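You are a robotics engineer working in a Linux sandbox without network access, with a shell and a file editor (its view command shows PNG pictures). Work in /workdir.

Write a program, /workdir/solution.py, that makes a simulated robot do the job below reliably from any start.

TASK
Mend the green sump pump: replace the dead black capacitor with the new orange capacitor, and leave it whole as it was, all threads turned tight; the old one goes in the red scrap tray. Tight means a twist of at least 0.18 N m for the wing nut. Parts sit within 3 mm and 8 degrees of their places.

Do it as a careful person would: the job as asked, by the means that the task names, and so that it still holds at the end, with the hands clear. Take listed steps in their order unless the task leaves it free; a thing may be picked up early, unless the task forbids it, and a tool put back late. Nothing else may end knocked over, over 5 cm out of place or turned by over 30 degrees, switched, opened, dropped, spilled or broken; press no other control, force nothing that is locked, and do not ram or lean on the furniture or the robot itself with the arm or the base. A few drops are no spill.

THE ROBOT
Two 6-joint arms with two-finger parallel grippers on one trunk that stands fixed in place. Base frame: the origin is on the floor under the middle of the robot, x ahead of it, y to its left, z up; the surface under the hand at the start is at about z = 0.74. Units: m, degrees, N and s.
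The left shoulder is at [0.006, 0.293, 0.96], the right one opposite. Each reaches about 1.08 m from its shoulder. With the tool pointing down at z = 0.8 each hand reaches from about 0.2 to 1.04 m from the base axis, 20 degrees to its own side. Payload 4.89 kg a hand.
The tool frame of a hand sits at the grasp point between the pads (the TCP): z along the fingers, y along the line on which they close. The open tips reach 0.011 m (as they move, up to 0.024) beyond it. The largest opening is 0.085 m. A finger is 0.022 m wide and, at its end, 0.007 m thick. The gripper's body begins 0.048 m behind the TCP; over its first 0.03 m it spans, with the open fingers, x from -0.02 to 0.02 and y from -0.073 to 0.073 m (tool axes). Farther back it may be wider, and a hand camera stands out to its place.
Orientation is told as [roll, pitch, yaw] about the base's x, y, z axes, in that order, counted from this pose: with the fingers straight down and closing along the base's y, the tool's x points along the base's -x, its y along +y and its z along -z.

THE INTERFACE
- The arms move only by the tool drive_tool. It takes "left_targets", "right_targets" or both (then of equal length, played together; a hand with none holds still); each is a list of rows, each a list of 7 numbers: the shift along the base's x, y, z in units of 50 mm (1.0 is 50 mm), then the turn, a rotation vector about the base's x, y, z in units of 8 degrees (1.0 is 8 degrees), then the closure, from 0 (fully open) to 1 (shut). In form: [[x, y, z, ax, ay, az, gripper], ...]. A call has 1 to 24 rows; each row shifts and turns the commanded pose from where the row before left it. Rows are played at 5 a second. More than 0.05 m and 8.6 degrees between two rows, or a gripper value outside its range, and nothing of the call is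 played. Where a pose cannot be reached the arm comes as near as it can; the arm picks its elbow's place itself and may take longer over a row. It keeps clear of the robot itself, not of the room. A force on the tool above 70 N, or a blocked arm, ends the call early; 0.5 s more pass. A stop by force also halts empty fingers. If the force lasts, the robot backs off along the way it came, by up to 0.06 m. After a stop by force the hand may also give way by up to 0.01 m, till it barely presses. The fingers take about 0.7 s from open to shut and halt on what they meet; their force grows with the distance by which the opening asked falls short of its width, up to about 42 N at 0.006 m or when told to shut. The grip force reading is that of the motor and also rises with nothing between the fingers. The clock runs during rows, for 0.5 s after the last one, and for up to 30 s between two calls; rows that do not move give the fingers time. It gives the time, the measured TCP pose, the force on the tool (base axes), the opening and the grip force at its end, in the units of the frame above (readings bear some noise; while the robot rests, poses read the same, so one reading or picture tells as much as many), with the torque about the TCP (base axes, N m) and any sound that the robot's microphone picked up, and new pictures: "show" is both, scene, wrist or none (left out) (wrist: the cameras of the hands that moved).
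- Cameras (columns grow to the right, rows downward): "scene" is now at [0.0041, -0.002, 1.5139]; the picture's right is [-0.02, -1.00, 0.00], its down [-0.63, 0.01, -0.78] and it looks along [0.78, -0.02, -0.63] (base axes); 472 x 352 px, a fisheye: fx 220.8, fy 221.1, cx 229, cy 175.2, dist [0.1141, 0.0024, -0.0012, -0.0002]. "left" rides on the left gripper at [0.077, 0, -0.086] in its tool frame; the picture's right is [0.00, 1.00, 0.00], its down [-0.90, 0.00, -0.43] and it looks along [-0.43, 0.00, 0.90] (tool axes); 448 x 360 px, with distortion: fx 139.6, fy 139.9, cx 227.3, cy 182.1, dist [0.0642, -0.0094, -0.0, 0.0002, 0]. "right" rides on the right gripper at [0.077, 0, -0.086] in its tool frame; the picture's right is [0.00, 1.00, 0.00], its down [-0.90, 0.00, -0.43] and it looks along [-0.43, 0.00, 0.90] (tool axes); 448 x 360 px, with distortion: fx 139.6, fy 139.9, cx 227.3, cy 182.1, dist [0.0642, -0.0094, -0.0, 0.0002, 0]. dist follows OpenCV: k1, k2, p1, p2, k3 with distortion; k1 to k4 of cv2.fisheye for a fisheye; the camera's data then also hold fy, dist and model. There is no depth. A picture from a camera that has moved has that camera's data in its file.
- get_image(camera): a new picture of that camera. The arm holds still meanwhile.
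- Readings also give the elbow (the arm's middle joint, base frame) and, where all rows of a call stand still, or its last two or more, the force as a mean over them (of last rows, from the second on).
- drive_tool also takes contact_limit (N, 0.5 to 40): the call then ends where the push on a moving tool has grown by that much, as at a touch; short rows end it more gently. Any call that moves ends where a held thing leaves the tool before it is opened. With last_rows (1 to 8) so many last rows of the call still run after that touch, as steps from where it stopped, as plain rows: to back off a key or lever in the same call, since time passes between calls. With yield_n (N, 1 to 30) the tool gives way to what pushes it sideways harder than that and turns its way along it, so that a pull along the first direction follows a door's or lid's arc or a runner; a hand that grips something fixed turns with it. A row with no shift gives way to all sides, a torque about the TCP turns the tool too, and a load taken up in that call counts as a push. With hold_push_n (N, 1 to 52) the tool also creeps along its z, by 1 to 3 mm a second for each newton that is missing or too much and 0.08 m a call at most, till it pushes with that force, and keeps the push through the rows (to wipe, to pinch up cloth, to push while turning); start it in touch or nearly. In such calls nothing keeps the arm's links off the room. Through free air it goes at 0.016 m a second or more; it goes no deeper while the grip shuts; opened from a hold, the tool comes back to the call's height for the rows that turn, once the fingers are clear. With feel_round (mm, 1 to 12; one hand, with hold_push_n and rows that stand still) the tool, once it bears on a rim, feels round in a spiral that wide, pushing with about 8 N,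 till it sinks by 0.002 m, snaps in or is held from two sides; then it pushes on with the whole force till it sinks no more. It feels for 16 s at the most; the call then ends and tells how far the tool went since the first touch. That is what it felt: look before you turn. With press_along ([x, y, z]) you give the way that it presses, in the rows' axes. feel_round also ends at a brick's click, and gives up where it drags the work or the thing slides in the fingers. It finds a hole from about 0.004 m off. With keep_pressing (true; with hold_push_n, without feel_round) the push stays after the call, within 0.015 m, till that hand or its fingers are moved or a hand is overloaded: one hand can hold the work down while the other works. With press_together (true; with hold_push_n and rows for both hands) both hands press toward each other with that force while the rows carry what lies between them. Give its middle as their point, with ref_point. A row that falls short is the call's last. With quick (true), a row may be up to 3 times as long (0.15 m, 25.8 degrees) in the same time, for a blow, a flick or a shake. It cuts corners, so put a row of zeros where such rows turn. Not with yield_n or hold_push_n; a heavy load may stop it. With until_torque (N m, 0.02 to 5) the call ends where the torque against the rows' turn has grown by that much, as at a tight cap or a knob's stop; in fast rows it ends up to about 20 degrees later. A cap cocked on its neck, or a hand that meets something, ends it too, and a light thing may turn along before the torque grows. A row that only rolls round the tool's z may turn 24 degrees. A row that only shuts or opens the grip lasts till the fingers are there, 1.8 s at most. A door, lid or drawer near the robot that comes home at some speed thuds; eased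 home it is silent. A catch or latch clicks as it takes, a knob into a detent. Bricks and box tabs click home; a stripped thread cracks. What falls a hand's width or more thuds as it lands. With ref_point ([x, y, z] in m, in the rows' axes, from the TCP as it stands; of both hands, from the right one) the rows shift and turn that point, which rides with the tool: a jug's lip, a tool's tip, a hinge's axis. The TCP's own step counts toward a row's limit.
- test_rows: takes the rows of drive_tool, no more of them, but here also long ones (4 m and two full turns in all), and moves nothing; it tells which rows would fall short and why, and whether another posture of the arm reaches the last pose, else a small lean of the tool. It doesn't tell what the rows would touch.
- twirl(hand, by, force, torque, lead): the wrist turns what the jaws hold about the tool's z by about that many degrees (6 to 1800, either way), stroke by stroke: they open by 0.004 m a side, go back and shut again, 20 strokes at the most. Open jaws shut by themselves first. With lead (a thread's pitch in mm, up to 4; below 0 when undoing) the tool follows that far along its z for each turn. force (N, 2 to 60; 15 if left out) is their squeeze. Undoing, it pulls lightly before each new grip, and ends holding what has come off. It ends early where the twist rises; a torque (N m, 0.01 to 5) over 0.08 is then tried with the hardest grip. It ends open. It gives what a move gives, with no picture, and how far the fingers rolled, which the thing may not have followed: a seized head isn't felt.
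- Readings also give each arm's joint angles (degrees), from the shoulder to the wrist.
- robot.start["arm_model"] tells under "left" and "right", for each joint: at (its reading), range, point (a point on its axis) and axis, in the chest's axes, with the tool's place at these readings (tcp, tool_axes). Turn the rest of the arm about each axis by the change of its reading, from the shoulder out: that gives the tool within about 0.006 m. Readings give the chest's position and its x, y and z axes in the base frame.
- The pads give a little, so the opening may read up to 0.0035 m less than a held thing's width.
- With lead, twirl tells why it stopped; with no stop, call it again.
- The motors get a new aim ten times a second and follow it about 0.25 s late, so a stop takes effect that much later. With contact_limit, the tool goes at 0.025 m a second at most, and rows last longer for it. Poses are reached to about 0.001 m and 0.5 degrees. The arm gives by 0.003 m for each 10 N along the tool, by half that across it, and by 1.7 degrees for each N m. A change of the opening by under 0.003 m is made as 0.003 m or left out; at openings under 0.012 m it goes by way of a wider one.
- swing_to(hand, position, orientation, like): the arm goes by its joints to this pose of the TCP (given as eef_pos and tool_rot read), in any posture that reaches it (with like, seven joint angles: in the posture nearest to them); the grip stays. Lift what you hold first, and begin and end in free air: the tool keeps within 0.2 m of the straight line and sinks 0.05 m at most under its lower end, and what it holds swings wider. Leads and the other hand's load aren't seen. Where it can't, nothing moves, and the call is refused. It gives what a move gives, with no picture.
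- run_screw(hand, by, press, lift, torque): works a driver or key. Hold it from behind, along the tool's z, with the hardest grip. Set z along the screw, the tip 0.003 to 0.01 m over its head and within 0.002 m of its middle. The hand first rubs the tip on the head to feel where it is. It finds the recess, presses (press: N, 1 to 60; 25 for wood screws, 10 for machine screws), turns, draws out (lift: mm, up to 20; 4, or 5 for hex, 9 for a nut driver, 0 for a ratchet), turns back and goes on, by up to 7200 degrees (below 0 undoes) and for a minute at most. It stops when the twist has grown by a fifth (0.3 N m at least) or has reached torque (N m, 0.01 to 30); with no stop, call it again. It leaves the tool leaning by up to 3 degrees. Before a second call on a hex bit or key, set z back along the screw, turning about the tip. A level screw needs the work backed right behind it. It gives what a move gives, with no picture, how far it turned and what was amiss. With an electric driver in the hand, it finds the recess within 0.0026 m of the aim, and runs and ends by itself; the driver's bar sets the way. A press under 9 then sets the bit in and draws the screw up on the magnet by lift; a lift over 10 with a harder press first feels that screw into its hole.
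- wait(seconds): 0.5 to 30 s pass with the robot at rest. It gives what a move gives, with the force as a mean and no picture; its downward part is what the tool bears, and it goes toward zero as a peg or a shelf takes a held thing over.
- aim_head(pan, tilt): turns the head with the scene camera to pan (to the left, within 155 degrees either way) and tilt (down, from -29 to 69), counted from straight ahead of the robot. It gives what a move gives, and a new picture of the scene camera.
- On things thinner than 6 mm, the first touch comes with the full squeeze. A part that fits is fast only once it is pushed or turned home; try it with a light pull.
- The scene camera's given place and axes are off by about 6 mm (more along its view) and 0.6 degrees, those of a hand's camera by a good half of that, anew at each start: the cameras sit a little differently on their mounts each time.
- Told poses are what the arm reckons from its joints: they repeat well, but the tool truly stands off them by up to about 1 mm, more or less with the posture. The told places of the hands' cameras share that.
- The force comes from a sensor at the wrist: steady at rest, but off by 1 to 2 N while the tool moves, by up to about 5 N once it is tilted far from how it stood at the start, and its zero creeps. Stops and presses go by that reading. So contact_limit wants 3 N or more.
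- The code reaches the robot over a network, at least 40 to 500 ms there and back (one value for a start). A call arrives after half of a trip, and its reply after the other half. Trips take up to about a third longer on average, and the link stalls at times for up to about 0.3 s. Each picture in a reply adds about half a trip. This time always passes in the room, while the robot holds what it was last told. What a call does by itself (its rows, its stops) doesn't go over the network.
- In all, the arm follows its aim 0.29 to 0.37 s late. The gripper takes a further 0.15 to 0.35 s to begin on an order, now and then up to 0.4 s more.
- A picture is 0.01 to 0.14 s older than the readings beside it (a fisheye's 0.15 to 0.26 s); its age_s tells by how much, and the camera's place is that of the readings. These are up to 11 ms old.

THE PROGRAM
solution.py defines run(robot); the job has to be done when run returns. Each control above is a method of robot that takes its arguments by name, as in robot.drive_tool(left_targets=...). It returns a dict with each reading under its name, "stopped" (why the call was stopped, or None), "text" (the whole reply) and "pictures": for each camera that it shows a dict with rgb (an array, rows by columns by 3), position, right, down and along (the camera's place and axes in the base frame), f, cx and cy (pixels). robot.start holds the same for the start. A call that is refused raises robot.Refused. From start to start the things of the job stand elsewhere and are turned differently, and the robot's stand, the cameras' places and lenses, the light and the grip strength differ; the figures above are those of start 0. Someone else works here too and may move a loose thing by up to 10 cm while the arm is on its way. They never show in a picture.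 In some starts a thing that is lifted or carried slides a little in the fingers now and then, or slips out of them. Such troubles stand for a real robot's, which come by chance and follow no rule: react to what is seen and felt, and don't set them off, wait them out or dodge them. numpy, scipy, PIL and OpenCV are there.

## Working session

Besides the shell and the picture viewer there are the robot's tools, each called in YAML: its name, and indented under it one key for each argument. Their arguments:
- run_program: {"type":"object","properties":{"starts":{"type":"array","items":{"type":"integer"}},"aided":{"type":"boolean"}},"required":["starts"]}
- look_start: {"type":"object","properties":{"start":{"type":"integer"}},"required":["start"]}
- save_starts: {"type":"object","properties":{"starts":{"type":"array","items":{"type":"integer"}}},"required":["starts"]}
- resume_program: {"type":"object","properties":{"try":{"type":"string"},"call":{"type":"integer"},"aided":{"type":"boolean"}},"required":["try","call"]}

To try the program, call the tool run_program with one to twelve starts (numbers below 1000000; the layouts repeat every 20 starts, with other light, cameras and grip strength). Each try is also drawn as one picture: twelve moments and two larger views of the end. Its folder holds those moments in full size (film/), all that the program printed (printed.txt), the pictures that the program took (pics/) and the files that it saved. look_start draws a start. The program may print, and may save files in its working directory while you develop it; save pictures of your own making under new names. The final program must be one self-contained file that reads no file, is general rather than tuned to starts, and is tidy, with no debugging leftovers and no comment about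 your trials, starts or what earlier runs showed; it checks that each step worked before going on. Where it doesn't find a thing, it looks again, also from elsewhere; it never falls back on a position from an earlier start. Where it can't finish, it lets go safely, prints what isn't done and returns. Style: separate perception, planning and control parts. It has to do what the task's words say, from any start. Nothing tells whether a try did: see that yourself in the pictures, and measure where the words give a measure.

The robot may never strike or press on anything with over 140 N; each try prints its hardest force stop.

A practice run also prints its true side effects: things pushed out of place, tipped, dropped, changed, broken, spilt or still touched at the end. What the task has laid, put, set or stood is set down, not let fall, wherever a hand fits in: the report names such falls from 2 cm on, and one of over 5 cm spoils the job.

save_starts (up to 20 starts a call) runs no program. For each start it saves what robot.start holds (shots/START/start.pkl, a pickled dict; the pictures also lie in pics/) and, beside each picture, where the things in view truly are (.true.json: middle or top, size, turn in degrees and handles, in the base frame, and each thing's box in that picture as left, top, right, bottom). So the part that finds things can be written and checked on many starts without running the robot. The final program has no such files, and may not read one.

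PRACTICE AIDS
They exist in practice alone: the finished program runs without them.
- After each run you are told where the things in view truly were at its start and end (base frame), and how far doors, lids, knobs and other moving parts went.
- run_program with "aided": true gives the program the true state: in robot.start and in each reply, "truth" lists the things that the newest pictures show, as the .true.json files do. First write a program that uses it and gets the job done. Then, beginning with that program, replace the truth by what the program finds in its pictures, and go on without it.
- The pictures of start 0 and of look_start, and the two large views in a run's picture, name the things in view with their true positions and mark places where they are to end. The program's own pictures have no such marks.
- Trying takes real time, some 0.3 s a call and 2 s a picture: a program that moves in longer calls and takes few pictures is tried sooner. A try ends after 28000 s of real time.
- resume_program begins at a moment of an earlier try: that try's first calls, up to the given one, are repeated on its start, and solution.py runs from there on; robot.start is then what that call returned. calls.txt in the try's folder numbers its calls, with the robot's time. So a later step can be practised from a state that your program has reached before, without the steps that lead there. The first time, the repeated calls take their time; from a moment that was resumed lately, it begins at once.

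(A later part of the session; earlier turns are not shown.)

```bash
cd /workdir; cat src/a_head.py
```

```text
"""Replaces the run capacitor of the sump pump and puts the pump together again.

The file has four parts: what is known of the robot and the pump, perception (pictures to poses),
planning (grasps, parking places, routes) and control (arm motions and the steps of the job).
Lengths are in metres and angles in degrees, in the robot's base frame unless said otherwise.
"""
from dataclasses import dataclass, replace
from itertools import permutations, product

import cv2
import numpy as np
from scipy.spatial.transform import Rotation

# ======================================================================================
# Geometry
# ======================================================================================

UP = np.array([0.0, 0.0, 1.0])


def wrap(angle, period=360.0):
    return (angle + period / 2) % period - period / 2


def unit(angle):
    return np.array([np.cos(np.radians(angle)), np.sin(np.radians(angle)), 0.0])


def bearing(vector):
    return float(np.degrees(np.arctan2(vector[1], vector[0])))


def flat_distance(a, b):
    return float(np.hypot(a[0] - b[0], a[1] - b[1]))


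def at_height(point, z):
    return np.array([point[0], point[1], z], float)


def about_z(angle):
    cos, sin, _ = unit(angle)
    return np.array([[cos, -sin, 0.0], [sin, cos, 0.0], [0.0, 0.0, 1.0]])


def attitude(yaw, tilt):
    """Axes of a part that is turned by yaw and has tipped that way by tilt."""
    cos, sin, _ = unit(tilt)
    return about_z(yaw) @ np.array([[cos, 0.0, sin], [0.0, 1.0, 0.0], [-sin, 0.0, cos]])


def tool_axes(yaw, lean=(0.0, 0.0)):
    """Axes of a tool that is rolled by yaw and whose fingers lean along the level vector lean."""
    tilt = Rotation.from_rotvec([lean[1], -lean[0], 0.0], degrees=True).as_matrix()
    return tilt @ about_z(yaw) @ np.diag([-1.0, 1.0, -1.0])


def ring(radius, *heights, x=0.0, y=0.0):
    return np.array([(x, y, z) + radius * unit(angle) for z in heights for angle in range(0, 360, 20)])


def block(xs, ys, zs):
    return np.array(list(product(xs, ys, zs)), float)


# ======================================================================================
# What is known of the robot and of the pump
# ======================================================================================

TABLE = 0.74
FULL_OPENING = 0.085
ARM_AXIS = {'left': np.array([0.06, 0.42]), 'right': np.array([0.06, -0.42])}
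REST = {'left': np.array([0.36, 0.31, 1.17]), 'right': np.array([0.36, -0.31, 1.17])}
ROLL_RANGE = 168.0
WRIST = 0.242             # from the TCP back to the middle of the wrist


def fingertip_reach(opening):
    """How far the fingertips stand beyond the TCP."""
    return float(np.interp(opening, [0, 0.015, 0.032, 0.05, 0.085], [0.024, 0.0243, 0.0235, 0.0207, 0.0108]))


@dataclass(frozen=True)
class Kind:
    """Measures of one kind of part. Its yaw is that of the axis along which the pads lie."""
    name: str
    height: float
    radius: float           # of its footprint
    period: float           # turn after which it looks the same; 0 for a round part
    width: float = 0.0      # between the pads
    tips: float = 0.0       # height of the fingertips over its foot when it is gripped
    opening: float = 0.0    # of the jaws on the way down
    seat: float = 0.0       # height of its foot over the table when it is in the pump
    entry: float = 0.0      # how far over that it first meets the pump
    play: float = 0.0       # a touch within this height of the seat means that it has gone in
    draw: float = 0.0       # straight lift that takes it clear of the pump
    press: float = 0.0      # N with which it is pushed home
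    squeeze: float = 0.0    # opening that is asked to grip it; more than 0 for a part that gives


NUT = Kind('wing nut', 0.020, 0.016, 180, 0.0316, 0.0020, 0.048, 0.186, 0.006, 0.0025, 0.030)
COVER = Kind('cover', 0.0893, 0.080, 360, 0.0116, 0.0605, 0.066, 0.132, 0.060, 0.0120, 0.075, 8.0)
BAR = Kind('clamp bar', 0.008, 0.040, 180, 0.0139, 0.0012, 0.034, 0.175, 0.008, 0.0055, 0.030, 34.0)
CAP = Kind('cushion cap', 0.013, 0.020, 0, 0.0389, 0.0015, 0.060, 0.162, 0.009, 0.0040, 0.045, 6.0, 0.036)
OLD = Kind('dead capacitor', 0.055, 0.015, 0, 0.0297, 0.0260, 0.050, 0.116, 0.020, 0.0100, 0.090)
NEW = Kind('new capacitor', 0.055, 0.015, 0, 0.0297, 0.0260, 0.050, 0.116, 0.020, 0.0100, 0.090, 14.0)
TRAY = Kind('scrap tray', 0.030, 0.088, 180)

STUD_CIRCLE = 0.068
STUD_TURNS = 6.0          # turns of a wing nut between tight and free
PITCH = 0.001
NUT_TIGHT = NUT.seat - STUD_TURNS * PITCH
TIGHT_TORQUE = 0.30       # N m, well over the 0.18 that is asked
DECK = COVER.seat         # height of the open pump's top
LID = 0.057               # height of the cover's flat top over its foot
TRAY_FLOOR = 0.004
TRAY_HALF = np.array([0.052, 0.067])
WORK_AREA = np.array([[-0.42, -0.50], [0.21, 0.355]])     # corners of this job's share of the bench, from the pump


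@dataclass(frozen=True)
class Lying:
    """How a part that has tipped over is gripped, and turned toward upright."""
    along: float            # how far from its foot the jaws take it
    pitches: tuple = ()     # of the hand, at the grip and at the release


# By kind and tilt.
LYING = {NUT: {98: Lying(0.016, (8.0, -58.0)), 180: Lying(0.016, (0.0, -45.0))},
         CAP: {90: Lying(0.009, (35.0, -55.0)), 180: Lying(0.0065, (35.0, -55.0))},
         NEW: {90: Lying(0.036, (35.0, -55.0)), 180: Lying(0.022, (35.0, -55.0))},
         OLD: {90: Lying(0.028)}}

WING = ((0.0045, 0.002), (0.0075, 0.002), (0.0158, 0.0135), (0.0158, 0.020), (0.011, 0.020), (0.0045, 0.010))
HANDLE = ((0.033, LID), (0.030, 0.075), (0.020, 0.087), (0.008, 0.091))

# Each part as convex pieces of one colour, from its foot up. The last gives its own colour.
SHAPES = {
    NUT: [('bore', ring(0.0028, 0.0)), ('brass', np.vstack([ring(0.0075, 0.0), ring(0.0055, 0.010)])),
          ('bore', ring(0.0028, 0.010)),
          *(('brass', np.vstack([block((-0.00175, 0.00175), [side * y], [z]) for y, z in WING])) for side in (1, -1))],
    COVER: [*(('hole', STUD_CIRCLE * unit(angle) + ring(0.0036, 0.048)) for angle in (30, 150, 270)),
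            ('steel', ring(0.047, LID)),
            ('rust', np.vstack([block((-x, x), (-0.0055, 0.0055), [z]) for x, z in HANDLE])),
            ('white', block((-0.023, 0.023), (0.0095, 0.0375), [LID]))],
    BAR: [('white', np.vstack([ring(0.007, 0.008, x=x) for x in (-0.033, 0.033)]))],
    CAP: [('red', ring(0.0195, 0.0, 0.013))],
    OLD: [('black', ring(0.015, 0.0, 0.055))],
    NEW: [('silver', np.vstack([ring(0.013, 0.0), ring(0.015, 0.003)])), ('orange', ring(0.015, 0.003, 0.055))],
    TRAY: [('red', block((-0.055, 0.055), (-0.070, 0.070), (0.0, 0.030)))],
}


def corners(kind, own=False):
    """All corners of a part's shape, or only those of the pieces that have its own colour."""
    return np.vstack([piece for name, piece in SHAPES[kind] if not own or name == SHAPES[kind][-1][0]])


def foot_height(kind, axes):
    """Height over the floor of the foot of a part that rests on it with these axes."""
    return max(0.0, -(corners(kind) @ axes[2]).min())


@dataclass(eq=False)
class Pose:
    """Where a thing of some kind is."""
    kind: Kind
    pos: np.ndarray = None        # middle of its foot
    yaw: float = 0.0
    tilt: float = 0               # toward its yaw, if it has tipped over

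    @property
    def axes(self):
        return attitude(self.yaw, self.tilt)

    def point(self, along):
        """The point on its axis that is so far from its foot."""
        return self.pos + self.axes[:, 2] * along

    @property
    def middle(self):
        return self.point(self.kind.height / 2)

    @property
    def base(self):
        """The point under its middle on what it rests on."""
        return at_height(self.middle, self.pos[2] - foot_height(self.kind, self.axes))

    @property
    def top(self):
        return self.base[2] + max(self.kind.height, 2 * self.kind.radius if self.tilt % 180 else 0.0)

    @property
    def aloft(self):
        """Tells whether it is in or on the pump, or on another part."""
        return self.base[2] > TABLE + 0.03

    @property
    def period(self):
        return 360 if self.tilt % 180 else self.kind.period


@dataclass(eq=False)
class Part(Pose):
    """A part, where it was last seen, and where it belongs in the pump."""
    home: np.ndarray = None
    fitted: bool = False
    turns: float = 0.0            # of a wing nut, counted from tight

    def adopt(self, pose):
        self.pos, self.yaw, self.tilt = pose.pos, pose.yaw, pose.tilt


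class Failure(Exception):
    """The job can't be finished."""


class Mishap(Exception):
    """A step went wrong and may be tried again."""
```

```bash
cd /workdir; cat src/b_perception.py
```

```text
# ======================================================================================
# Perception
# ======================================================================================

def ramp(value, low, high):
    return np.clip((value - low) / (high - low), 0.0, 1.0)


def local_median(values, low, high, window):
    return low + (high - low) / 255 * cv2.medianBlur(np.uint8(ramp(values, low, high) * 255), int(window) | 1)


@dataclass
class Tones:
    """How much redder, yellower and lighter than the wood each pixel is, and the wood around it."""
    red: np.ndarray
    yellow: np.ndarray
    light: np.ndarray
    glare: np.ndarray       # lightness of the surroundings
    cast: np.ndarray        # red and yellow of the surroundings


def faded(t):
    """How much a pixel lacks the warm colour of the surface around it, be that the wood or the red tray."""
    likeness = ramp(t.red + t.yellow - t.cast, -0.02, -0.13) * ramp(t.red - t.yellow, -0.12, -0.04)
    for outline in cv2.findContours(np.uint8(t.red > 0.25), cv2.RETR_EXTERNAL, cv2.CHAIN_APPROX_SIMPLE)[0]:
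        if cv2.contourArea(outline) > 500:
            inside = cv2.fillConvexPoly(np.zeros(t.red.shape, np.uint8), cv2.convexHull(outline), 1) > 0
            likeness[inside] = ramp(t.red[inside] / np.percentile(t.red[inside], 60), 0.8, 0.45)
    return likeness


# How much a pixel looks like each colour, from 0 to 1.
COLOURS = {
    'brass': lambda t: ramp(t.yellow - t.red + 0.2 * np.maximum(t.light, 0), 0.05, 0.30)
    * ramp(t.red + 0.22 * t.light, 0.24, 0.14) * ramp(t.red, -0.30, -0.18),
    'bore': lambda t: 1 - COLOURS['brass'](t),
    'orange': lambda t: ramp(t.red + 0.22 * t.light + 0.1 * t.yellow, 0.10, 0.34) * ramp(t.yellow, 0.0, 0.10),
    'red': lambda t: ramp(t.red, 0.12, 0.48) * ramp(t.yellow, 0.25, 0.12),
    'green': lambda t: ramp(t.red - t.yellow, -0.12, -0.36) * ramp(t.red, -0.15, -0.28),
    'white': lambda t: ramp(t.light - t.glare, -0.05, 0.55) * ramp(np.abs(t.red - t.yellow), 0.30, 0.15),
    'silver': lambda t: ramp(t.light, 0.0, 0.45) * ramp(t.red + t.yellow, 0.55, 0.15),
    'steel': lambda t: ramp(t.red + t.yellow, -0.02, -0.26) * ramp(t.light, -1.0, -0.7),
    'rust': lambda t: 1 - COLOURS['steel'](t),
    'black': faded,
    'hole': lambda t: ramp(t.light, -0.1, -1.1),
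    'wood': lambda t: ramp(np.abs(t.red - t.yellow), 0.10, 0.06) * ramp(np.abs(t.red + t.yellow + 0.05), 0.28, 0.22)
    * ramp(np.abs(t.light - t.glare + 0.1), 0.55, 0.45),
}
LEAST_QUALITY = {NUT: 0.30, COVER: 0.28, BAR: 0.40, CAP: 0.50, OLD: 0.42, NEW: 0.40, TRAY: 0.50}


class View:
    """One picture: its camera, and its colours relative to the wood of the table."""

    def __init__(self, picture, shift=0.0):
        self.origin = np.asarray(picture['position'], float) + shift
        self.axes = np.array([picture['right'], picture['down'], picture['along']], float).T
        self.focal = np.array([picture['f'], picture.get('fy', picture['f'])], float)
        self.middle = np.array([picture['cx'], picture['cy']], float)
        terms = np.append(picture.get('dist', []), np.zeros(5))
        if picture.get('model') == 'fisheye':
            self.angles = np.linspace(0.0, 1.5, 400)
            slope, terms = self.angles, terms[:4]
        else:
            self.angles = np.linspace(0.0, 1.15, 400)
            slope, terms = np.tan(self.angles), terms[[0, 1, 4]]
        self.radii = np.maximum.accumulate(slope * np.polyval([*terms[::-1], 1.0], slope ** 2))
        logs = np.log(cv2.GaussianBlur(np.asarray(picture['rgb'], np.float32), (0, 0), 0.6) + 8)
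        self.size = np.array(logs.shape[1::-1])
        tones = np.dstack([logs[..., 0] - logs[..., 1], logs[..., 1] - logs[..., 2], logs.mean(axis=2)])
        red, yellow, light = np.moveaxis(tones - self._wood(tones), 2, 0)
        hand_width = 0.11 * self.focal[0] / max(self.origin[2] - TABLE, 0.1)
        self.tones = Tones(red, yellow, light, local_median(light, -0.1, 0.9, 71),
                           local_median(red + yellow, -0.3, 0.1, hand_width))
        self._maps = {}

    def _wood(self, tones):
        pixels = np.mgrid[4:self.size[0]:8, 4:self.size[1]:8].reshape(2, -1).T
        x, y, _ = self.on_plane(pixels, TABLE).T
        samples = tones[pixels[:, 1], pixels[:, 0]]
        lit = samples[:, 2] > np.percentile(samples[:, 2], 75) - 0.8
        on_table = lit & (np.abs(x - 0.68) < 0.33) & (np.abs(y) < 0.45)
        return np.median(samples[on_table if on_table.sum() > 40 else lit], axis=0)

    def project(self, points):
        local = (points - self.origin) @ self.axes
        aside = np.maximum(np.hypot(local[..., 0], local[..., 1]), 1e-9)
        radius = np.interp(np.arctan2(aside, local[..., 2]), self.angles, self.radii)
        return self.middle + self.focal * local[..., :2] * (radius / aside)[..., None]

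    def rays(self, pixels):
        offset = (pixels - self.middle) / self.focal
        radius = np.maximum(np.linalg.norm(offset, axis=-1, keepdims=True), 1e-9)
        angle = np.interp(radius, self.radii, self.angles)
        return np.concatenate([offset / radius * np.sin(angle), np.cos(angle)], axis=-1) @ self.axes.T

    def on_plane(self, pixels, z):
        rays = self.rays(pixels)
        return self.origin + rays * (z - self.origin[2]) / np.minimum(rays[..., 2:], -1e-3)

    def outline(self, points):
        return cv2.convexHull(self.project(points).astype(np.float32))

    def area(self, points):
        return cv2.contourArea(self.outline(points))

    def hides(self, points, point):
        """Tells whether a thing with these corners covers that point in the picture."""
        return cv2.pointPolygonTest(self.outline(points), self.project(point).tolist(), False) > 0

    def colour(self, name):
        if name not in self._maps:
            likeness = COLOURS[name](self.tones).astype(np.float32)
            self._maps[name] = cv2.GaussianBlur(likeness, (0, 0), 0.7)
        return self._maps[name]

    def shows(self, name, points):
        """Tells for each point whether the picture has that colour where the point would be."""
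        pixels = np.rint(self.project(points)).astype(int)
        inside = np.all((pixels >= 0) & (pixels < self.size), axis=-1)
        column, row = np.moveaxis(np.clip(pixels, 0, self.size - 1), -1, 0)
        return inside & (self.colour(name)[row, column] > 0.5)

    def blobs(self, name):
        """Middles and areas of the patches that have that colour."""
        mask = cv2.morphologyEx((self.colour(name) > 0.45).astype(np.uint8), cv2.MORPH_CLOSE, np.ones((3, 3)))
        _, _, stats, middles = cv2.connectedComponentsWithStats(mask)
        return zip(middles[1:], stats[1:, cv2.CC_STAT_AREA])


@dataclass(eq=False)
class Sighting(Pose):
    """A part as a picture shows it."""
    quality: float = 0.0        # how well it stands out
    agreement: float = 0.0      # how well its outline fits
    eye: np.ndarray = None      # where the camera was


class Match:
    """Draws a shape into a patch of a picture, and rates how well the colours agree."""

    def __init__(self, view, kind, tilt, points):
        shape = SHAPES[kind][::-1] if tilt > 135 else SHAPES[kind]
        shape = [piece for piece in shape if piece[0] != 'bore' or not 45 < tilt < 135]
        self.view, self.shape = view, shape
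        self.names = list(dict.fromkeys(name for name, _ in SHAPES[kind][::-1]))
        self.vertices = np.vstack([vertices for _, vertices in shape])
        self.breaks = np.cumsum([len(vertices) for _, vertices in shape])[:-1]
        pixels = view.project(points)
        self.corner = pixels.min(axis=0) - 5
        extent = pixels.max(axis=0) + 5 - self.corner
        self.zoom = min(4.0, 260 / extent.max())
        warp = np.hstack([np.eye(2), -self.corner[:, None]]) * self.zoom
        self.canvas = tuple(int(length) for length in extent * self.zoom)
        self.maps = [cv2.warpAffine(view.colour(name), warp, self.canvas, borderValue=0.4) for name in self.names]
        self.gains = [likeness - cv2.GaussianBlur(likeness, (0, 0), 3 * self.zoom) + 0.15 * (likeness - 0.5)
                      for likeness in self.maps]

    def draw(self, pos, axes):
        pixels = (self.view.project(pos + self.vertices @ axes.T) - self.corner) * self.zoom
        labels = np.full(self.canvas[::-1], 255, np.uint8)
        for (name, _), piece in zip(self.shape, np.split(np.rint(pixels * 16).astype(np.int32), self.breaks)):
            cv2.fillConvexPoly(labels, cv2.convexHull(piece), self.names.index(name), shift=4)
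        return labels

    def score(self, pos, axes):
        labels = self.draw(pos, axes)
        return sum(float(gain[labels == k].sum()) for k, gain in enumerate(self.gains))

    def agreement(self, pos, axes):
        """Correlation between the picture and the shape, blurred as the camera would."""
        drawn = cv2.GaussianBlur((self.draw(pos, axes) == 0).astype(np.float32), (0, 0), 1.2 * self.zoom)
        return float(cv2.matchTemplate(self.maps[0], drawn, cv2.TM_CCOEFF_NORMED)[0, 0])

    def quality(self, pos, axes):
        """How much more of the shape's own colour there is within its outline than just around it."""
        inside = self.draw(pos, axes) == 0
        gap = cv2.distanceTransform((~inside).astype(np.uint8), cv2.DIST_L2, 3) / self.zoom
        around = (gap > 1.0) & (gap < 4.5)
        if not inside.any() or not around.any():
            return 0.0
        return float(self.maps[0][inside].mean() - self.maps[0][around].mean())


def climb(score, start, steps, halvings):
    """Pattern search for the highest score."""
    best, top = np.array(start, float), score(np.array(start, float))
    moves = [sign * move for move in np.diag(steps) if move.any() for sign in (1, -1)]
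    for scale in 0.5 ** np.arange(halvings):
        for _ in range(6):
            before = top
            for move in moves:
                value = score(best + move * scale)
                if value > top:
                    best, top = best + move * scale, value
            if top == before:
                break
    return top, best


def fit_part(view, kind, middle, floor, tilt):
    """Best pose, at this tilt and on a floor of this height, of a part whose own colour is seen about middle."""
    vertices, own = (corners(kind, own) @ attitude(0.0, tilt).T for own in (False, True))
    pivot = (own.min(axis=0) + own.max(axis=0)) / 2
    z = floor + foot_height(kind, attitude(0.0, tilt))
    x, y, _ = view.on_plane(middle, z + pivot[2])
    span = np.linalg.norm((vertices - pivot)[:, :2], axis=1).max()
    match = Match(view, kind, tilt, ring(1.1 * span + 0.010, floor, z + vertices[:, 2].max(), x=x, y=y))

    def pose(state):
        x, y, yaw, scale = state
        return np.array([x, y, z + pivot[2]]) - scale * about_z(yaw) @ pivot, scale * attitude(yaw, tilt)

    def score(state):
        return match.score(*pose(state)) if abs(state[3] - 1) < 0.1 else -np.inf

    period = Pose(kind, tilt=tilt).period
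    turn = 8.0 if period else 0.0
    tries = [climb(score, (x, y, yaw, 1.0), (0.003, 0.003, turn, 0.0), 1) for yaw in range(0, max(period, 1), 30)]
    tries = [climb(score, state, (0.0015, 0.0015, turn / 2, 0.04), 5)
             for _, state in sorted(tries, key=lambda found: -found[0])[:2]]
    _, state = max(tries, key=lambda found: found[0])
    pos, axes = pose(state)
    seen = Sighting(kind, at_height(pos, z), wrap(state[2]), tilt,
                    match.quality(pos, axes), match.agreement(pos, axes), view.origin)
    return right_way_round(view, seen) if kind is CAP else seen


def right_way_round(view, cap):
    """The cap as it was fitted, or end for end: its foot is hollow and shaded, its top is evenly lit."""
    foot_shows = (view.origin - cap.middle) @ cap.axes[:, 2] < 0
    rings = np.array([ring(radius, 0.0 if foot_shows else CAP.height) for radius in np.linspace(0.002, 0.0135, 5)])
    pixels = view.project(cap.pos + rings @ cap.axes.T).astype(np.float32)
    light = cv2.remap(view.tones.light, pixels, None, cv2.INTER_LINEAR)
    hollow = (light + np.roll(light, light.shape[1] // 2, axis=1)).std() > 0.06
    if hollow == foot_shows:
        return cap
    return replace(cap, pos=cap.point(CAP.height), yaw=wrap(cap.yaw + 180), tilt=180 - cap.tilt)


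def sightings(view, kind, near, yaw, radius, may_lie=False):
    """Each way to see a part of this kind within radius of near, on a floor of its height. The likeliest is first."""
    own = corners(kind, own=True)
    centre = (own.min(axis=0) + own.max(axis=0)) / 2
    middles = [view.project(near + about_z(yaw) @ centre)]
    for middle, area in view.blobs(SHAPES[kind][-1][0]):
        spot = view.on_plane(middle, near[2] + centre[2])
        if flat_distance(spot, near) < radius + kind.radius and 0.2 < area / view.area(spot + own - centre) < 3.0:
            middles.append(middle)
    tilts = [0, *LYING.get(kind, ())] if may_lie else [0]
    fits = [fit_part(view, kind, middle, near[2], tilt)
            for middle in middles if np.all((middle >= 0) & (middle < view.size)) for tilt in tilts]
    fits = [seen for seen in fits if seen.quality > LEAST_QUALITY[kind] and flat_distance(seen.middle, near) < radius]
    return sorted(fits, key=lambda seen: flat_distance(seen.middle, near) - 0.05 * seen.quality - seen.agreement)


def best_pair(seen):
    """The two sightings from different places that bear each other out best, as (merit, better, other)."""
    def worth(sighting):
        return sighting.agreement + (sighting.quality - np.linalg.norm(sighting.pos - sighting.eye)) / 4

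    pairs = [(0.6 * worth(a) + 0.4 * worth(b) - 5 * flat_distance(a.middle, b.middle), a, b)
             for a, b in permutations(seen, 2)
             if np.linalg.norm(a.eye - b.eye) > 0.08 and a.tilt == b.tilt and np.linalg.norm(a.base - b.base) < 0.025]
    return max(pairs, key=lambda pair: pair[0], default=(0.0, None, None))


def triangulated(one, other):
    """The first sighting, moved along its line of sight to where that comes nearest to the other's."""
    rays = np.array([one.middle - one.eye, other.eye - other.middle]).T
    share = np.linalg.lstsq(rays, other.eye - one.eye, rcond=None)[0][0]
    return replace(one, pos=one.pos + (share - 1) * rays[:, 0])


def merged(one, one_axes, other, other_axes):
    """One sighting from two between which the hand has rolled, and the camera's offset in the tool's frame."""
    offset = np.append(np.linalg.solve((one_axes - other_axes)[:2, :2], (one.pos - other.pos)[:2]), 0.0)
    pos = at_height(other.pos - other_axes @ offset, other.pos[2])
    return replace(other, pos=pos, yaw=other.yaw + wrap(one.yaw - other.yaw, other.period or 360) / 2), offset


def find_pump(view):
    """Foot of the pump, roughly, from its green body; None if the picture doesn't show it."""
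    fits = []
    for middle, area in view.blobs('green'):
        x, y, _ = view.on_plane(middle, TABLE + 0.04)
        if 0.3 < x < 1.1 and abs(y) < 0.7:
            fits.append((abs(np.log(area / view.area(ring(0.045, TABLE, TABLE + 0.10, x=x, y=y)))), x, y))
    return np.array([*min(fits)[1:], TABLE]) if fits and min(fits)[0] < 0.9 else None


def stud_circle(studs):
    """Foot and yaw of the pump from the places of its three studs."""
    centre = at_height(np.mean(studs, axis=0), TABLE)
    return centre, bearing(sum(about_z(-120 * k) @ (stud - centre) for k, stud in enumerate(studs)))


def pump_pose(view, rough):
    """Foot and yaw of the closed pump, from its cover and wing nuts; None if the picture doesn't show them."""
    for cover in sightings(view, COVER, rough + UP * COVER.seat, 0.0, 0.10):
        studs = [cover.pos + STUD_CIRCLE * unit(cover.yaw - 90 + 120 * k) for k in range(3)]
        nuts = [sightings(view, NUT, at_height(stud, TABLE + NUT_TIGHT), 0.0, 0.015) for stud in studs]
        if all(nuts):
            return stud_circle([seen[0].pos for seen in nuts])
    return None


def sag(view, kind, pos, axes, down):
    """How far along down a held part is seen to be from the pose that it should have."""
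    vertices = pos + corners(kind) @ axes.T
    match = Match(view, kind, 0, np.vstack([vertices - 0.005 * down, vertices + 0.02 * down]))

    def score(state):
        return match.score(pos + state[0] * down + state[1] * axes[:, 1], axes)

    tries = [climb(score, (depth, 0.0), (0.002, 0.001), 4) for depth in (0.0, 0.006, 0.012)]
    return float(max(tries, key=lambda found: found[0])[1][0])
```

```bash
cd /workdir; cat src/c_planning.py src/d_arm.py
```

```text
# ======================================================================================
# Planning
# ======================================================================================

STEEP = (0, 10, -10, 20, -20, 28, -30, 35, -40, -50, -58)     # pitches; the camera is low at those above 0


@dataclass(frozen=True)
class Grasp:
    """How a hand stands at a part: its roll, and its tilt about the line on which the jaws close."""
    side: str
    yaw: float
    pitch: float = 0.0

    @property
    def lean(self):
        return self.pitch * unit(self.yaw)[:2]

    @property
    def axes(self):
        return tool_axes(self.yaw, self.lean)

    @property
    def corner(self):
        """How much lower than its middle the corner of a fingertip is."""
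        return 0.011 * abs(unit(self.pitch)[1])

    def tcp(self, width, foot, tips):
        """TCP that brings the fingertips so high over foot, when the jaws are so wide."""
        bite = 0.003
        return foot + UP * (tips + bite) - self.axes[:, 2] * (fingertip_reach(width) - bite)

    def snug(self, part):
        """Tells whether the pads meet the part where they should; if not, they catch it as it comes."""
        return not part.period or abs(wrap(self.yaw - part.yaw, 180)) < 1 or part.fitted

    def opening(self, part):
        if self.snug(part):
            return part.kind.opening
        return max(part.kind.opening, np.ptp(corners(part.kind) @ part.axes.T @ self.axes[:, 1]) + 0.018)

    def on(self, part):
        """TCP at which the jaws are shut on the part."""
        kind, lowest = part.kind, 0.0012 + self.corner
        if not part.tilt:
            return self.tcp(kind.width if self.snug(part) else 0.015, part.pos, max(kind.tips, lowest))
        spot = part.point(LYING[kind][part.tilt].along) if self.snug(part) else part.middle
        floor = part.base[2]
        return self.tcp(min(kind.width, 0.03), at_height(spot, floor), max(spot[2] - floor - 0.008, lowest))

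    def over(self, part):
        """TCP from which the hand looks at the part."""
        tcp = self.tcp(part.kind.width, at_height(part.middle, part.top), 0.02 + self.corner)
        return within_reach(self.side, tcp, self.axes)


@dataclass(frozen=True)
class Route:
    """The grasps with which a part is taken up and put at its goal."""
    take: Grasp
    put: Grasp
    goal: np.ndarray
    cost: float


def up_to(pitch):
    return np.arange(-pitch, pitch + 0.1, 1.5)


def first(options):
    return next(filter(None, options), None)


def heading(side, tcp):
    """Tool yaw at which the wrist's last joint stands in the middle of its range."""
    offset = tcp[:2] - ARM_AXIS[side]
    aside = np.degrees(np.arcsin(min(1.0, 0.134 / np.linalg.norm(offset))))
    return bearing(offset) + (aside if side == 'left' else -aside)


def spare_reach(side, tcp, axes):
    """How much farther the arm could stretch at this pose."""
    wrist = tcp - WRIST * axes[:, 2]
    offset = wrist[:2] - ARM_AXIS[side]
    outward = axes[:2, 2] @ offset / np.linalg.norm(offset)
    rise = wrist[2] - 0.1 * outward - 0.96
    level = np.sqrt(max(0.817 ** 2 - rise ** 2, 0.0)) + 0.1 * np.sqrt(1 - outward ** 2)
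    return float(np.hypot(level, 0.134) - np.linalg.norm(offset))


def within_reach(side, tcp, axes):
    """The point, drawn toward the arm as far as it has to be."""
    offset = np.append(tcp[:2] - ARM_AXIS[side], 0.0)
    return tcp - offset / np.linalg.norm(offset) * max(0.0, 0.006 - spare_reach(side, tcp, axes))


def column(side, tcp, axes, top):
    """Points on the way from tcp up to the height top, straight up as far as the arm reaches."""
    heights = np.linspace(tcp[2], top, int(np.ceil(max(top - tcp[2], 0.0) / 0.04)) + 1)
    return [tcp] + [within_reach(side, at_height(tcp, z), axes) for z in heights[1:]]


def hand_spheres(opening):
    """Spheres (x, y, z, radius in the tool's frame) that enclose fingers, body, camera and wrist."""
    y = opening / 2
    fingers = [(0, y + 0.002, 0.012, 0.012), (0, y + 0.004, -0.010, 0.013), (0, y + 0.014, -0.030, 0.017),
               (0, 0.028 + y / 2, -0.052, 0.022), (0, 0.050, -0.075, 0.022)]
    body = [(0, 0, -0.075, 0.030), (0, 0, -0.105, 0.040), (0, 0, -0.140, 0.042), (0, 0, -0.180, 0.045),
            (0, 0, -WRIST, 0.060), (0.080, 0, -0.100, 0.028), (0.065, 0, -0.130, 0.030)]
    return np.array(fingers + [(x, -y, z, r) for x, y, z, r in fingers] + body, float)


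def nearest_side(*places):
    """The arm that has less far to go to the farthest of these places."""
    return min(ARM_AXIS, key=lambda side: max(flat_distance(place, ARM_AXIS[side]) for place in places))


def clear_of_other_arm(side, spots):
    return np.linalg.norm(spots[..., :2] - REST['left' if side == 'right' else 'right'][:2], axis=-1) > 0.30


class Bench:
    """What stands on the table, as upright cylinders (x, y, radius, top), and ways among them."""

    def __init__(self, centre, parts, tray):
        self.centre, self.yaw = centre, 0.0
        self.parts, self.tray = parts, tray
        self.views = []

    def on_pump(self, x, y, z):
        return self.centre + about_z(self.yaw) @ np.array([x, y, z])

    def stud(self, index, z):
        return self.centre + STUD_CIRCLE * unit(self.yaw + 120 * index) + UP * z

    def in_tray(self, point):
        tray = self.tray
        return tray.pos is not None and bool(np.all(np.abs(about_z(-tray.yaw) @ (point - tray.pos))[:2] < TRAY_HALF))

    def floor(self, point):
        return at_height(point, TABLE + (TRAY_FLOOR if self.in_tray(point) else 0.0))

    def landings(self, part):
        """Where a part may have come to lie: on the table, the cover or the open pump, as (middle, radius)."""
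        cover = next(other for other in self.parts if other.kind is COVER)
        places = [(self.centre + (*WORK_AREA.mean(axis=0), 0.0), 0.55)]
        if part.kind is not TRAY and part is not cover:
            places.append((cover.pos + UP * LID, 0.08))
        if part.kind is not TRAY and not cover.fitted:
            places.append((self.centre + UP * (DECK + 0.02), 0.08))
        return places

    def admits(self, view, seen, part):
        """Tells whether a sighting can be of this part: it is in the work area, and not of some other thing."""
        others = [other for other in self.parts if other is not part and other.pos is not None]
        if seen.aloft:
            return all(np.linalg.norm(seen.pos - other.pos) > 0.025 for other in others if other.kind is part.kind)
        things = [self.centre + ring(0.058, 0.0, DECK)]
        if part.kind not in (COVER, TRAY):
            things += [other.pos + corners(other.kind) @ other.axes.T for other in others]
        offset = (seen.middle - self.centre)[:2]
        return bool(np.all((offset > WORK_AREA[0]) & (offset < WORK_AREA[1]))) and not any(
            view.hides(points, seen.base) for points in things)

    def cylinders(self, skip):
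        """The pump with its pipe, cord, posts and studs, the next job's things, the parts and the tray's rim."""
        rows = [(*self.on_pump(x, y, 0)[:2], radius, TABLE + top) for x, y, radius, top in (
            (0.0, 0.0, 0.062, DECK), (0.045, -0.080, 0.024, 0.10), (0.040, 0.066, 0.020, DECK),
            (0.0, 0.033, 0.004, 0.187), (0.0, -0.033, 0.004, 0.187), (0.0, WORK_AREA[1, 1] + 0.27, 0.25, 0.14))]
        for index in range(3):
            x, y, _ = self.stud(index, 0)
            rows += [(x, y, 0.012, TABLE + DECK), (x, y, 0.004, TABLE + 0.192)]
        for part in self.parts:
            if part is skip or part.pos is None:
                continue
            if part.kind is COVER:
                rows += [(*(part.pos + along * unit(part.yaw))[:2], 0.012, part.top) for along in (-0.022, 0, 0.022)]
            radius = part.kind.radius + (part.kind.height / 3 if part.tilt % 180 else 0.0)
            rows.append((*part.middle[:2], radius, part.pos[2] + LID if part.kind is COVER else part.top))
        if self.tray.pos is not None:
            rim = [(x, y) for x, y in product(np.linspace(-1, 1, 9), repeat=2) if max(abs(x), abs(y)) == 1]
            rim = self.tray.pos[:2] + (np.array(rim) * TRAY_HALF) @ about_z(self.tray.yaw)[:2, :2].T
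            rows += [(x, y, 0.006, TABLE + TRAY.height) for x, y in rim] + [(*self.tray.pos[:2], 0.06, 0.0)]
        return np.array(rows)

    @staticmethod
    def clearance(tcp, axes, opening, cylinders):
        spheres = hand_spheres(opening)
        middles = tcp + spheres[:, :3] @ axes.T
        aside = np.linalg.norm(middles[:, None, :2] - cylinders[:, :2], axis=2) - cylinders[:, 2]
        above = middles[:, None, 2] - cylinders[:, 3]
        gaps = np.hypot(np.maximum(aside, 0), np.maximum(above, 0)) + np.minimum(np.maximum(aside, above), 0)
        return float((gaps - spheres[:, 3:]).min(initial=1.0))

    def cruise_height(self, start, goal, hang, span, skip):
        """TCP height at which a hand of this span, and a load that hangs so far below it, clears the way."""
        cylinders = self.cylinders(skip)
        way = np.linspace(start[:2], goal[:2], 30)
        aside = np.linalg.norm(way[:, None] - cylinders[:, :2], axis=2).min(axis=0) - cylinders[:, 2]
        top = cylinders[aside < span, 3].max(initial=TABLE + 0.02)
        return max(top + 0.015 + hang, min(start[2], goal[2]))

    def room_to_roll(self, part, grasp, start, end):
        """Tells whether the hand can roll from start to end over the part. The leaflet stands behind the pump."""
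        if part.fitted:
            return True
        tcp, cylinders = grasp.over(part), self.cylinders(part)
        return (part.aloft or part.pos[0] < self.centre[0] + 0.03) and all(
            self.clearance(tcp, tool_axes(yaw, grasp.lean), part.kind.opening, cylinders) > 0.008
            for yaw in np.linspace(start, end, 13))

    def rate(self, grasp, part, tcp, floor, opening):
        """Cost of this grasp at this TCP, over a floor of this height or else in the pump. None if it can't be done."""
        axes = grasp.axes
        if abs(wrap(grasp.yaw - heading(grasp.side, tcp - WRIST * axes[:, 2]))) > ROLL_RANGE - 12:
            return None
        if spare_reach(grasp.side, tcp + UP * (0.05 if floor else part.kind.draw), axes) < 0.008:
            return None
        if not floor:
            return abs(grasp.pitch)
        cylinders = self.cylinders(part)
        cylinders = cylinders[cylinders[:, 3] > floor + (0.012 if floor > TABLE + 0.03 else 0.0)]
        room = min(self.clearance(point, axes, opening, cylinders)
                   for point in column(grasp.side, tcp, axes, TABLE + 0.27))
        if room < 0.003 or tcp[0] - WRIST * axes[0, 2] > self.centre[0] + WORK_AREA[1, 0] + 0.04:
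            return None
        camera_away = 3 * (1 - unit(grasp.yaw)[0]) if tcp[0] > self.centre[0] - 0.05 else 0.0
        return abs(grasp.pitch) + camera_away + 1000 * max(0.0, 0.025 - room)

    def yaws(self, part, in_pump):
        """Tool yaws at which the jaws fit the part, in the pump or as it is on the table."""
        if part.kind is NUT and in_pump:
            return [bearing(part.home - self.centre) + turn + flip for turn in (0, -20, 20) for flip in (0, 180)]
        if in_pump:
            return [self.yaw + 90, self.yaw - 90]
        return [part.yaw, part.yaw + 180] if part.period else list(np.arange(-180.0, 180.0, 15.0))

    def rated(self, part, grasps):
        """Those of the grasps with which the part can be taken up, with their costs."""
        floor = None if part.fitted else part.base[2]
        costs = [(self.rate(grasp, part, grasp.on(part), floor, grasp.opening(part)), grasp)
                 for grasp in grasps if grasp.opening(part) <= FULL_OPENING]
        return [(cost, grasp) for cost, grasp in costs if cost is not None]

    def best_route(self, part, takes, puts, goal, tips, facing=(0.0, 180.0)):
        """Cheapest route from one of the rated grasps takes to one of the grasps puts; None if there is none.

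        The part has to end with the yaw that facing gives, within the margin that it gives.
        """
        routes = []
        floor = None if goal is part.home else goal[2]
        for put in puts if takes else ():
            tcp = put.tcp(part.kind.width, goal, max(tips, put.corner))
            put_cost = self.rate(put, part, tcp, floor, part.kind.opening)
            for take_cost, take in takes if put_cost is not None else ():
                turn = wrap(put.yaw - take.yaw)
                if abs(wrap(part.yaw + turn - facing[0])) <= facing[1]:
                    cost = take_cost + put_cost + abs(turn) / 200 + abs(wrap(take.yaw)) / 2000
                    routes.append(Route(take, put, goal, cost))
        return min(routes, key=lambda route: route.cost, default=None)

    def plan_transfer(self, side, part, goal, pitches, snug=True):
        """Route on which the part keeps its tilt, with the hand as upright as can be."""
        best, facing = None, (0.0, 180.0)
        take_yaws = self.yaws(part, part.fitted) if snug else part.yaw + np.arange(0.0, 360.0, 15.0)
        put_yaws = self.yaws(part, True) if goal is part.home else take_yaws[0] + np.arange(0.0, 360.0, 15.0)
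        if part.kind is COVER and goal is part.home:
            facing = (self.yaw + 90, 90.0)
        elif part.tilt and part.period and part.kind is not OLD and snug:
            facing = (bearing(goal - self.centre), 30.0)
        for pitch in sorted(pitches, key=abs):
            if best and best.cost <= 2 * abs(pitch):
                break
            takes = self.rated(part, [Grasp(side, yaw, pitch) for yaw in take_yaws])
            puts = [Grasp(side, yaw, pitch) for yaw in put_yaws]
            route = self.best_route(part, takes, puts, goal, 0.0 if part.tilt else part.kind.tips, facing)
            if route and (best is None or route.cost < best.cost):
                best = route
        return best

    def plan_righting(self, side, part, goal):
        """Route on which a part that has tipped over is turned toward upright."""
        lying = LYING[part.kind][part.tilt] if part.tilt else None
        if not lying or not lying.pitches or part.aloft:
            return None
        yaws = [part.yaw + 180] if part.tilt % 180 else self.yaws(part, False)
        takes = self.rated(part, [Grasp(side, yaw, lying.pitches[0]) for yaw in yaws])
        turns = [sign * turn for turn in (90, 70, 110, 50, 130) for sign in (1, -1)]
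        puts = [Grasp(side, heading(side, goal) + turn, lying.pitches[1]) for turn in turns]
        return self.best_route(part, takes, puts, goal, 0.0)

    def plan_parking(self, part, sides, next_side):
        """Route by which one of these arms brings the part to where the next one can take it.

        Best is a route that rights it. For a part in a tight corner, any grip with a leaning hand will do.
        """
        options = [(side, place) for side in sides for place in self.parking_places(part, {side, next_side})]
        route = (first(self.plan_righting(side, part, place) for side, place in options)
                 or first(self.plan_transfer(side, part, place, up_to(12 if part.fitted else 24))
                          for side, place in options))
        if route or part.fitted:
            return route
        return first(self.plan_transfer(side, part, place, STEEP, snug=part.kind in (CAP, COVER))
                     for side, place in options)

    def plan_set_down(self, part, grasp, places):
        """Route to the first of these places that a part which is held with this grasp can be brought to."""
        puts = [Grasp(grasp.side, grasp.yaw + turn, grasp.pitch) for turn in np.arange(0.0, 360.0, 15.0)]
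        tips = 0.0 if part.tilt else part.kind.tips
        return first(self.best_route(part, [(0.0, grasp)], puts, place, tips) for place in places)

    def pump_grasp(self, side, part):
        """The most upright grasp with which the hand reaches a part in the pump."""
        yaws = sorted(self.yaws(part, True), key=lambda yaw: abs(wrap(yaw - heading(side, part.home))))
        for pitch, yaw in product(np.arange(0.0, 18.1, 1.5), yaws):
            grasp = Grasp(side, yaw, pitch)
            if self.rate(grasp, part, grasp.tcp(part.kind.width, part.home, part.kind.tips), None, 0.0) is not None:
                return grasp
        raise Failure(f'the {part.kind.name} is out of reach')

    def parking_places(self, part, sides):
        """Bare spots between the robot and the pump that the hands named reach, the best first."""
        grid = np.mgrid[-0.30:0.031:0.01, -0.30:0.301:0.01].reshape(2, -1).T
        spots = self.centre[:2] + grid
        usable = spots[:, 0] > 0.30
        for side in sides:
            usable &= np.abs(np.linalg.norm(spots - ARM_AXIS[side], axis=1) - 0.59) < 0.23
            usable &= clear_of_other_arm(side, spots)
        crowding = np.zeros(len(spots))
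        for x, y, radius, top in self.cylinders(part):
            gap = np.hypot(spots[:, 0] - x, spots[:, 1] - y) - radius
            wanted = max(0.125 if top > TABLE + 0.10 else 0.06, part.kind.radius + 0.035)
            usable &= gap > part.kind.radius + 0.015
            crowding = np.maximum(crowding, wanted - gap)
        footprint = np.vstack([ring(radius, TABLE) for radius in np.linspace(0.0, part.kind.radius + 0.04, 4)])
        spots, grid, crowding = spots[usable], grid[usable], crowding[usable]
        points = np.pad(spots, ((0, 0), (0, 1)))[:, None] + footprint
        strange = 1 - np.any([view.shows('wood', points) for view in self.views], axis=0).mean(axis=1)
        own_side = np.mean([ARM_AXIS[side] for side in sides], axis=0)
        cost = np.linalg.norm(grid, axis=1) + 0.3 * np.linalg.norm(spots - own_side, axis=1)
        places = []
        for spot in spots[np.argsort(cost + 20 * crowding + 2 * np.maximum(strange - 0.05, 0.0))]:
            if len(places) < 5 and all(flat_distance(spot, place) > 0.06 for place in places):
                places.append(at_height(spot, TABLE))
        return places

    def lookouts(self, side):
        """Poses (TCP, yaw) high over the bench from which to search it, beginning over the pump."""
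        offsets = ((0.02, 0.05), (0.02, -0.05), (-0.10, -0.19), (-0.10, 0.19), (0.08, 0.20), (0.08, -0.20), (-0.22, 0.0))
        spots = [within_reach(side, self.centre + (x, y, 0.31), tool_axes(0.0)) for x, y in offsets]
        return [(spot, yaw) for yaw in (0.0, 150.0) for spot in spots if clear_of_other_arm(side, spot)]


# ======================================================================================
# Control: one arm
# ======================================================================================

class Arm:
    """Queues rows for one arm, plays them, and keeps track of the pose that was commanded."""

    def __init__(self, robot, side):
        self.robot, self.side = robot, side
        self.reply = robot.start
        self.rows = []
        self.opening = FULL_OPENING
        self.camera_shifts = []
        self._adopt_readings()

    def reading(self, name):
        return np.asarray(self.reply[f'{self.side}_{name}'], float)

    @property
    def pos(self):
        return self.reading('eef_pos')

    @property
    def axes(self):
        return Rotation.from_euler('xyz', self.reading('tool_rot'), degrees=True).as_matrix() @ tool_axes(0.0)

    @property
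    def width(self):
        return float(self.reading('width'))

    @property
    def force(self):
        return self.reading('ft_force')

    @property
    def twist(self):
        """Torque with which a held thing resists being turned clockwise."""
        return float(-self.reading('torque') @ self.axes[:, 2])

    @property
    def camera_shift(self):
        """How far the hand's camera has been found to sit off its told place, in the tool's frame."""
        return np.median(self.camera_shifts, axis=0) if self.camera_shifts else np.zeros(3)

    def holds(self, kind, snug):
        if kind.squeeze:
            return self.width < kind.width + 0.004 and self.reading('finger_force') > 0.6
        return abs(self.width - kind.width) < 0.004 if snug else self.width > 0.003

    def heard(self, sound):
        return any('heard' in line and sound in line for line in self.reply['text'].splitlines())

    def _measured_attitude(self):
        axes = self.axes
        level = axes[:2, 2]
        lean = level / max(np.linalg.norm(level), 1e-9) * np.degrees(np.arccos(min(1.0, -axes[2, 2])))
        yaw = bearing((tool_axes(0.0, lean) @ tool_axes(0.0)).T @ -axes[:, 0])
        joint = self.reading('joint angles')[-1]
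        rough = heading(self.side, self.pos - WRIST * axes[:, 2]) + (joint if self.side == 'left' else -joint)
        return rough + wrap(yaw - rough), lean

    def _adopt_readings(self):
        self.aim = self.pos
        self.yaw, self.lean = self._measured_attitude()

    def _follow_readings(self):
        """Lets the commanded pose differ from the measured one by no more than the arm's play."""
        yaw, lean = self._measured_attitude()
        self.aim = self.pos + np.clip(self.aim - self.pos, -0.0005, 0.0005)
        self.yaw = yaw + np.clip(self.yaw - yaw, -0.4, 0.4)
        self.lean = lean + np.clip(self.lean - lean, -0.2, 0.2)

    def _row(self, shift, turn):
        closure = min(1.0, max(0.0, 1 - self.opening / FULL_OPENING))
        self.rows.append([float(value) for value in (*(shift / 0.05), *(turn / 8), closure)])

    def pause(self, rows=1):
        for _ in range(rows):
            self._row(np.zeros(3), np.zeros(3))
        return self

    def jaws(self, opening):
        opening = min(opening, FULL_OPENING)
        if opening != self.opening:
            self.opening = opening
            self.pause()
        return self

    def to(self, pos=None, step=0.04, yaw=None, lean=None):
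        """Queues a straight move."""
        pos = self.aim if pos is None else np.asarray(pos, float)
        yaw = self.yaw if yaw is None else yaw
        lean = self.lean if lean is None else np.asarray(lean, float)
        turn = abs(yaw - self.yaw) + np.linalg.norm(lean - self.lean)
        count = int(np.ceil(max(np.linalg.norm(pos - self.aim) / step, turn / 8, 1e-6)))
        before = tool_axes(self.yaw, self.lean)
        for share in np.arange(1, count + 1) / count:
            after = tool_axes(self.yaw + (yaw - self.yaw) * share, self.lean + (lean - self.lean) * share)
            self._row((pos - self.aim) / count, Rotation.from_matrix(after @ before.T).as_rotvec(degrees=True))
            before = after
        self.aim, self.yaw, self.lean = pos, yaw, lean
        return self

    def roll(self, yaw, step=23.5):
        """Queues a turn about the tool's own axis."""
        count = int(np.ceil(abs(yaw - self.yaw) / step))
        for _ in range(count):
            self._row(np.zeros(3), -tool_axes(0.0, self.lean)[:, 2] * (yaw - self.yaw) / count)
        self.yaw = yaw
        return self

    def play(self, loaded=False, **options):
        """Plays what is queued. Tells what ended it early: 'touch', 'twist', 'empty', 'force' or None."""
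        rows, self.rows = self.rows, []
        for first in range(0, len(rows), 24):
            self.reply = self.robot.drive_tool(**{f'{self.side}_targets': rows[first:first + 24]}, **options)
            reason = self.reply['stopped']
            if reason:
                self._adopt_readings()
                for words, name in (('as was asked', 'touch'), ('torque grew', 'twist'), ('left the tool', 'empty')):
                    if words in reason:
                        return name
                return 'force'
        if not loaded:
            self._follow_readings()
        return None

    def legal_yaw(self, yaw, tcp, lean=(0.0, 0.0)):
        """The same yaw, counted within the wrist's range at this place."""
        middle = heading(self.side, tcp - WRIST * tool_axes(0.0, lean)[:, 2])
        return middle + float(np.clip(wrap(yaw - middle), -ROLL_RANGE, ROLL_RANGE))

    def look(self):
        picture = self.robot.get_image(camera=self.side)['pictures'][self.side]
        return View(picture, self.axes @ self.camera_shift)
```

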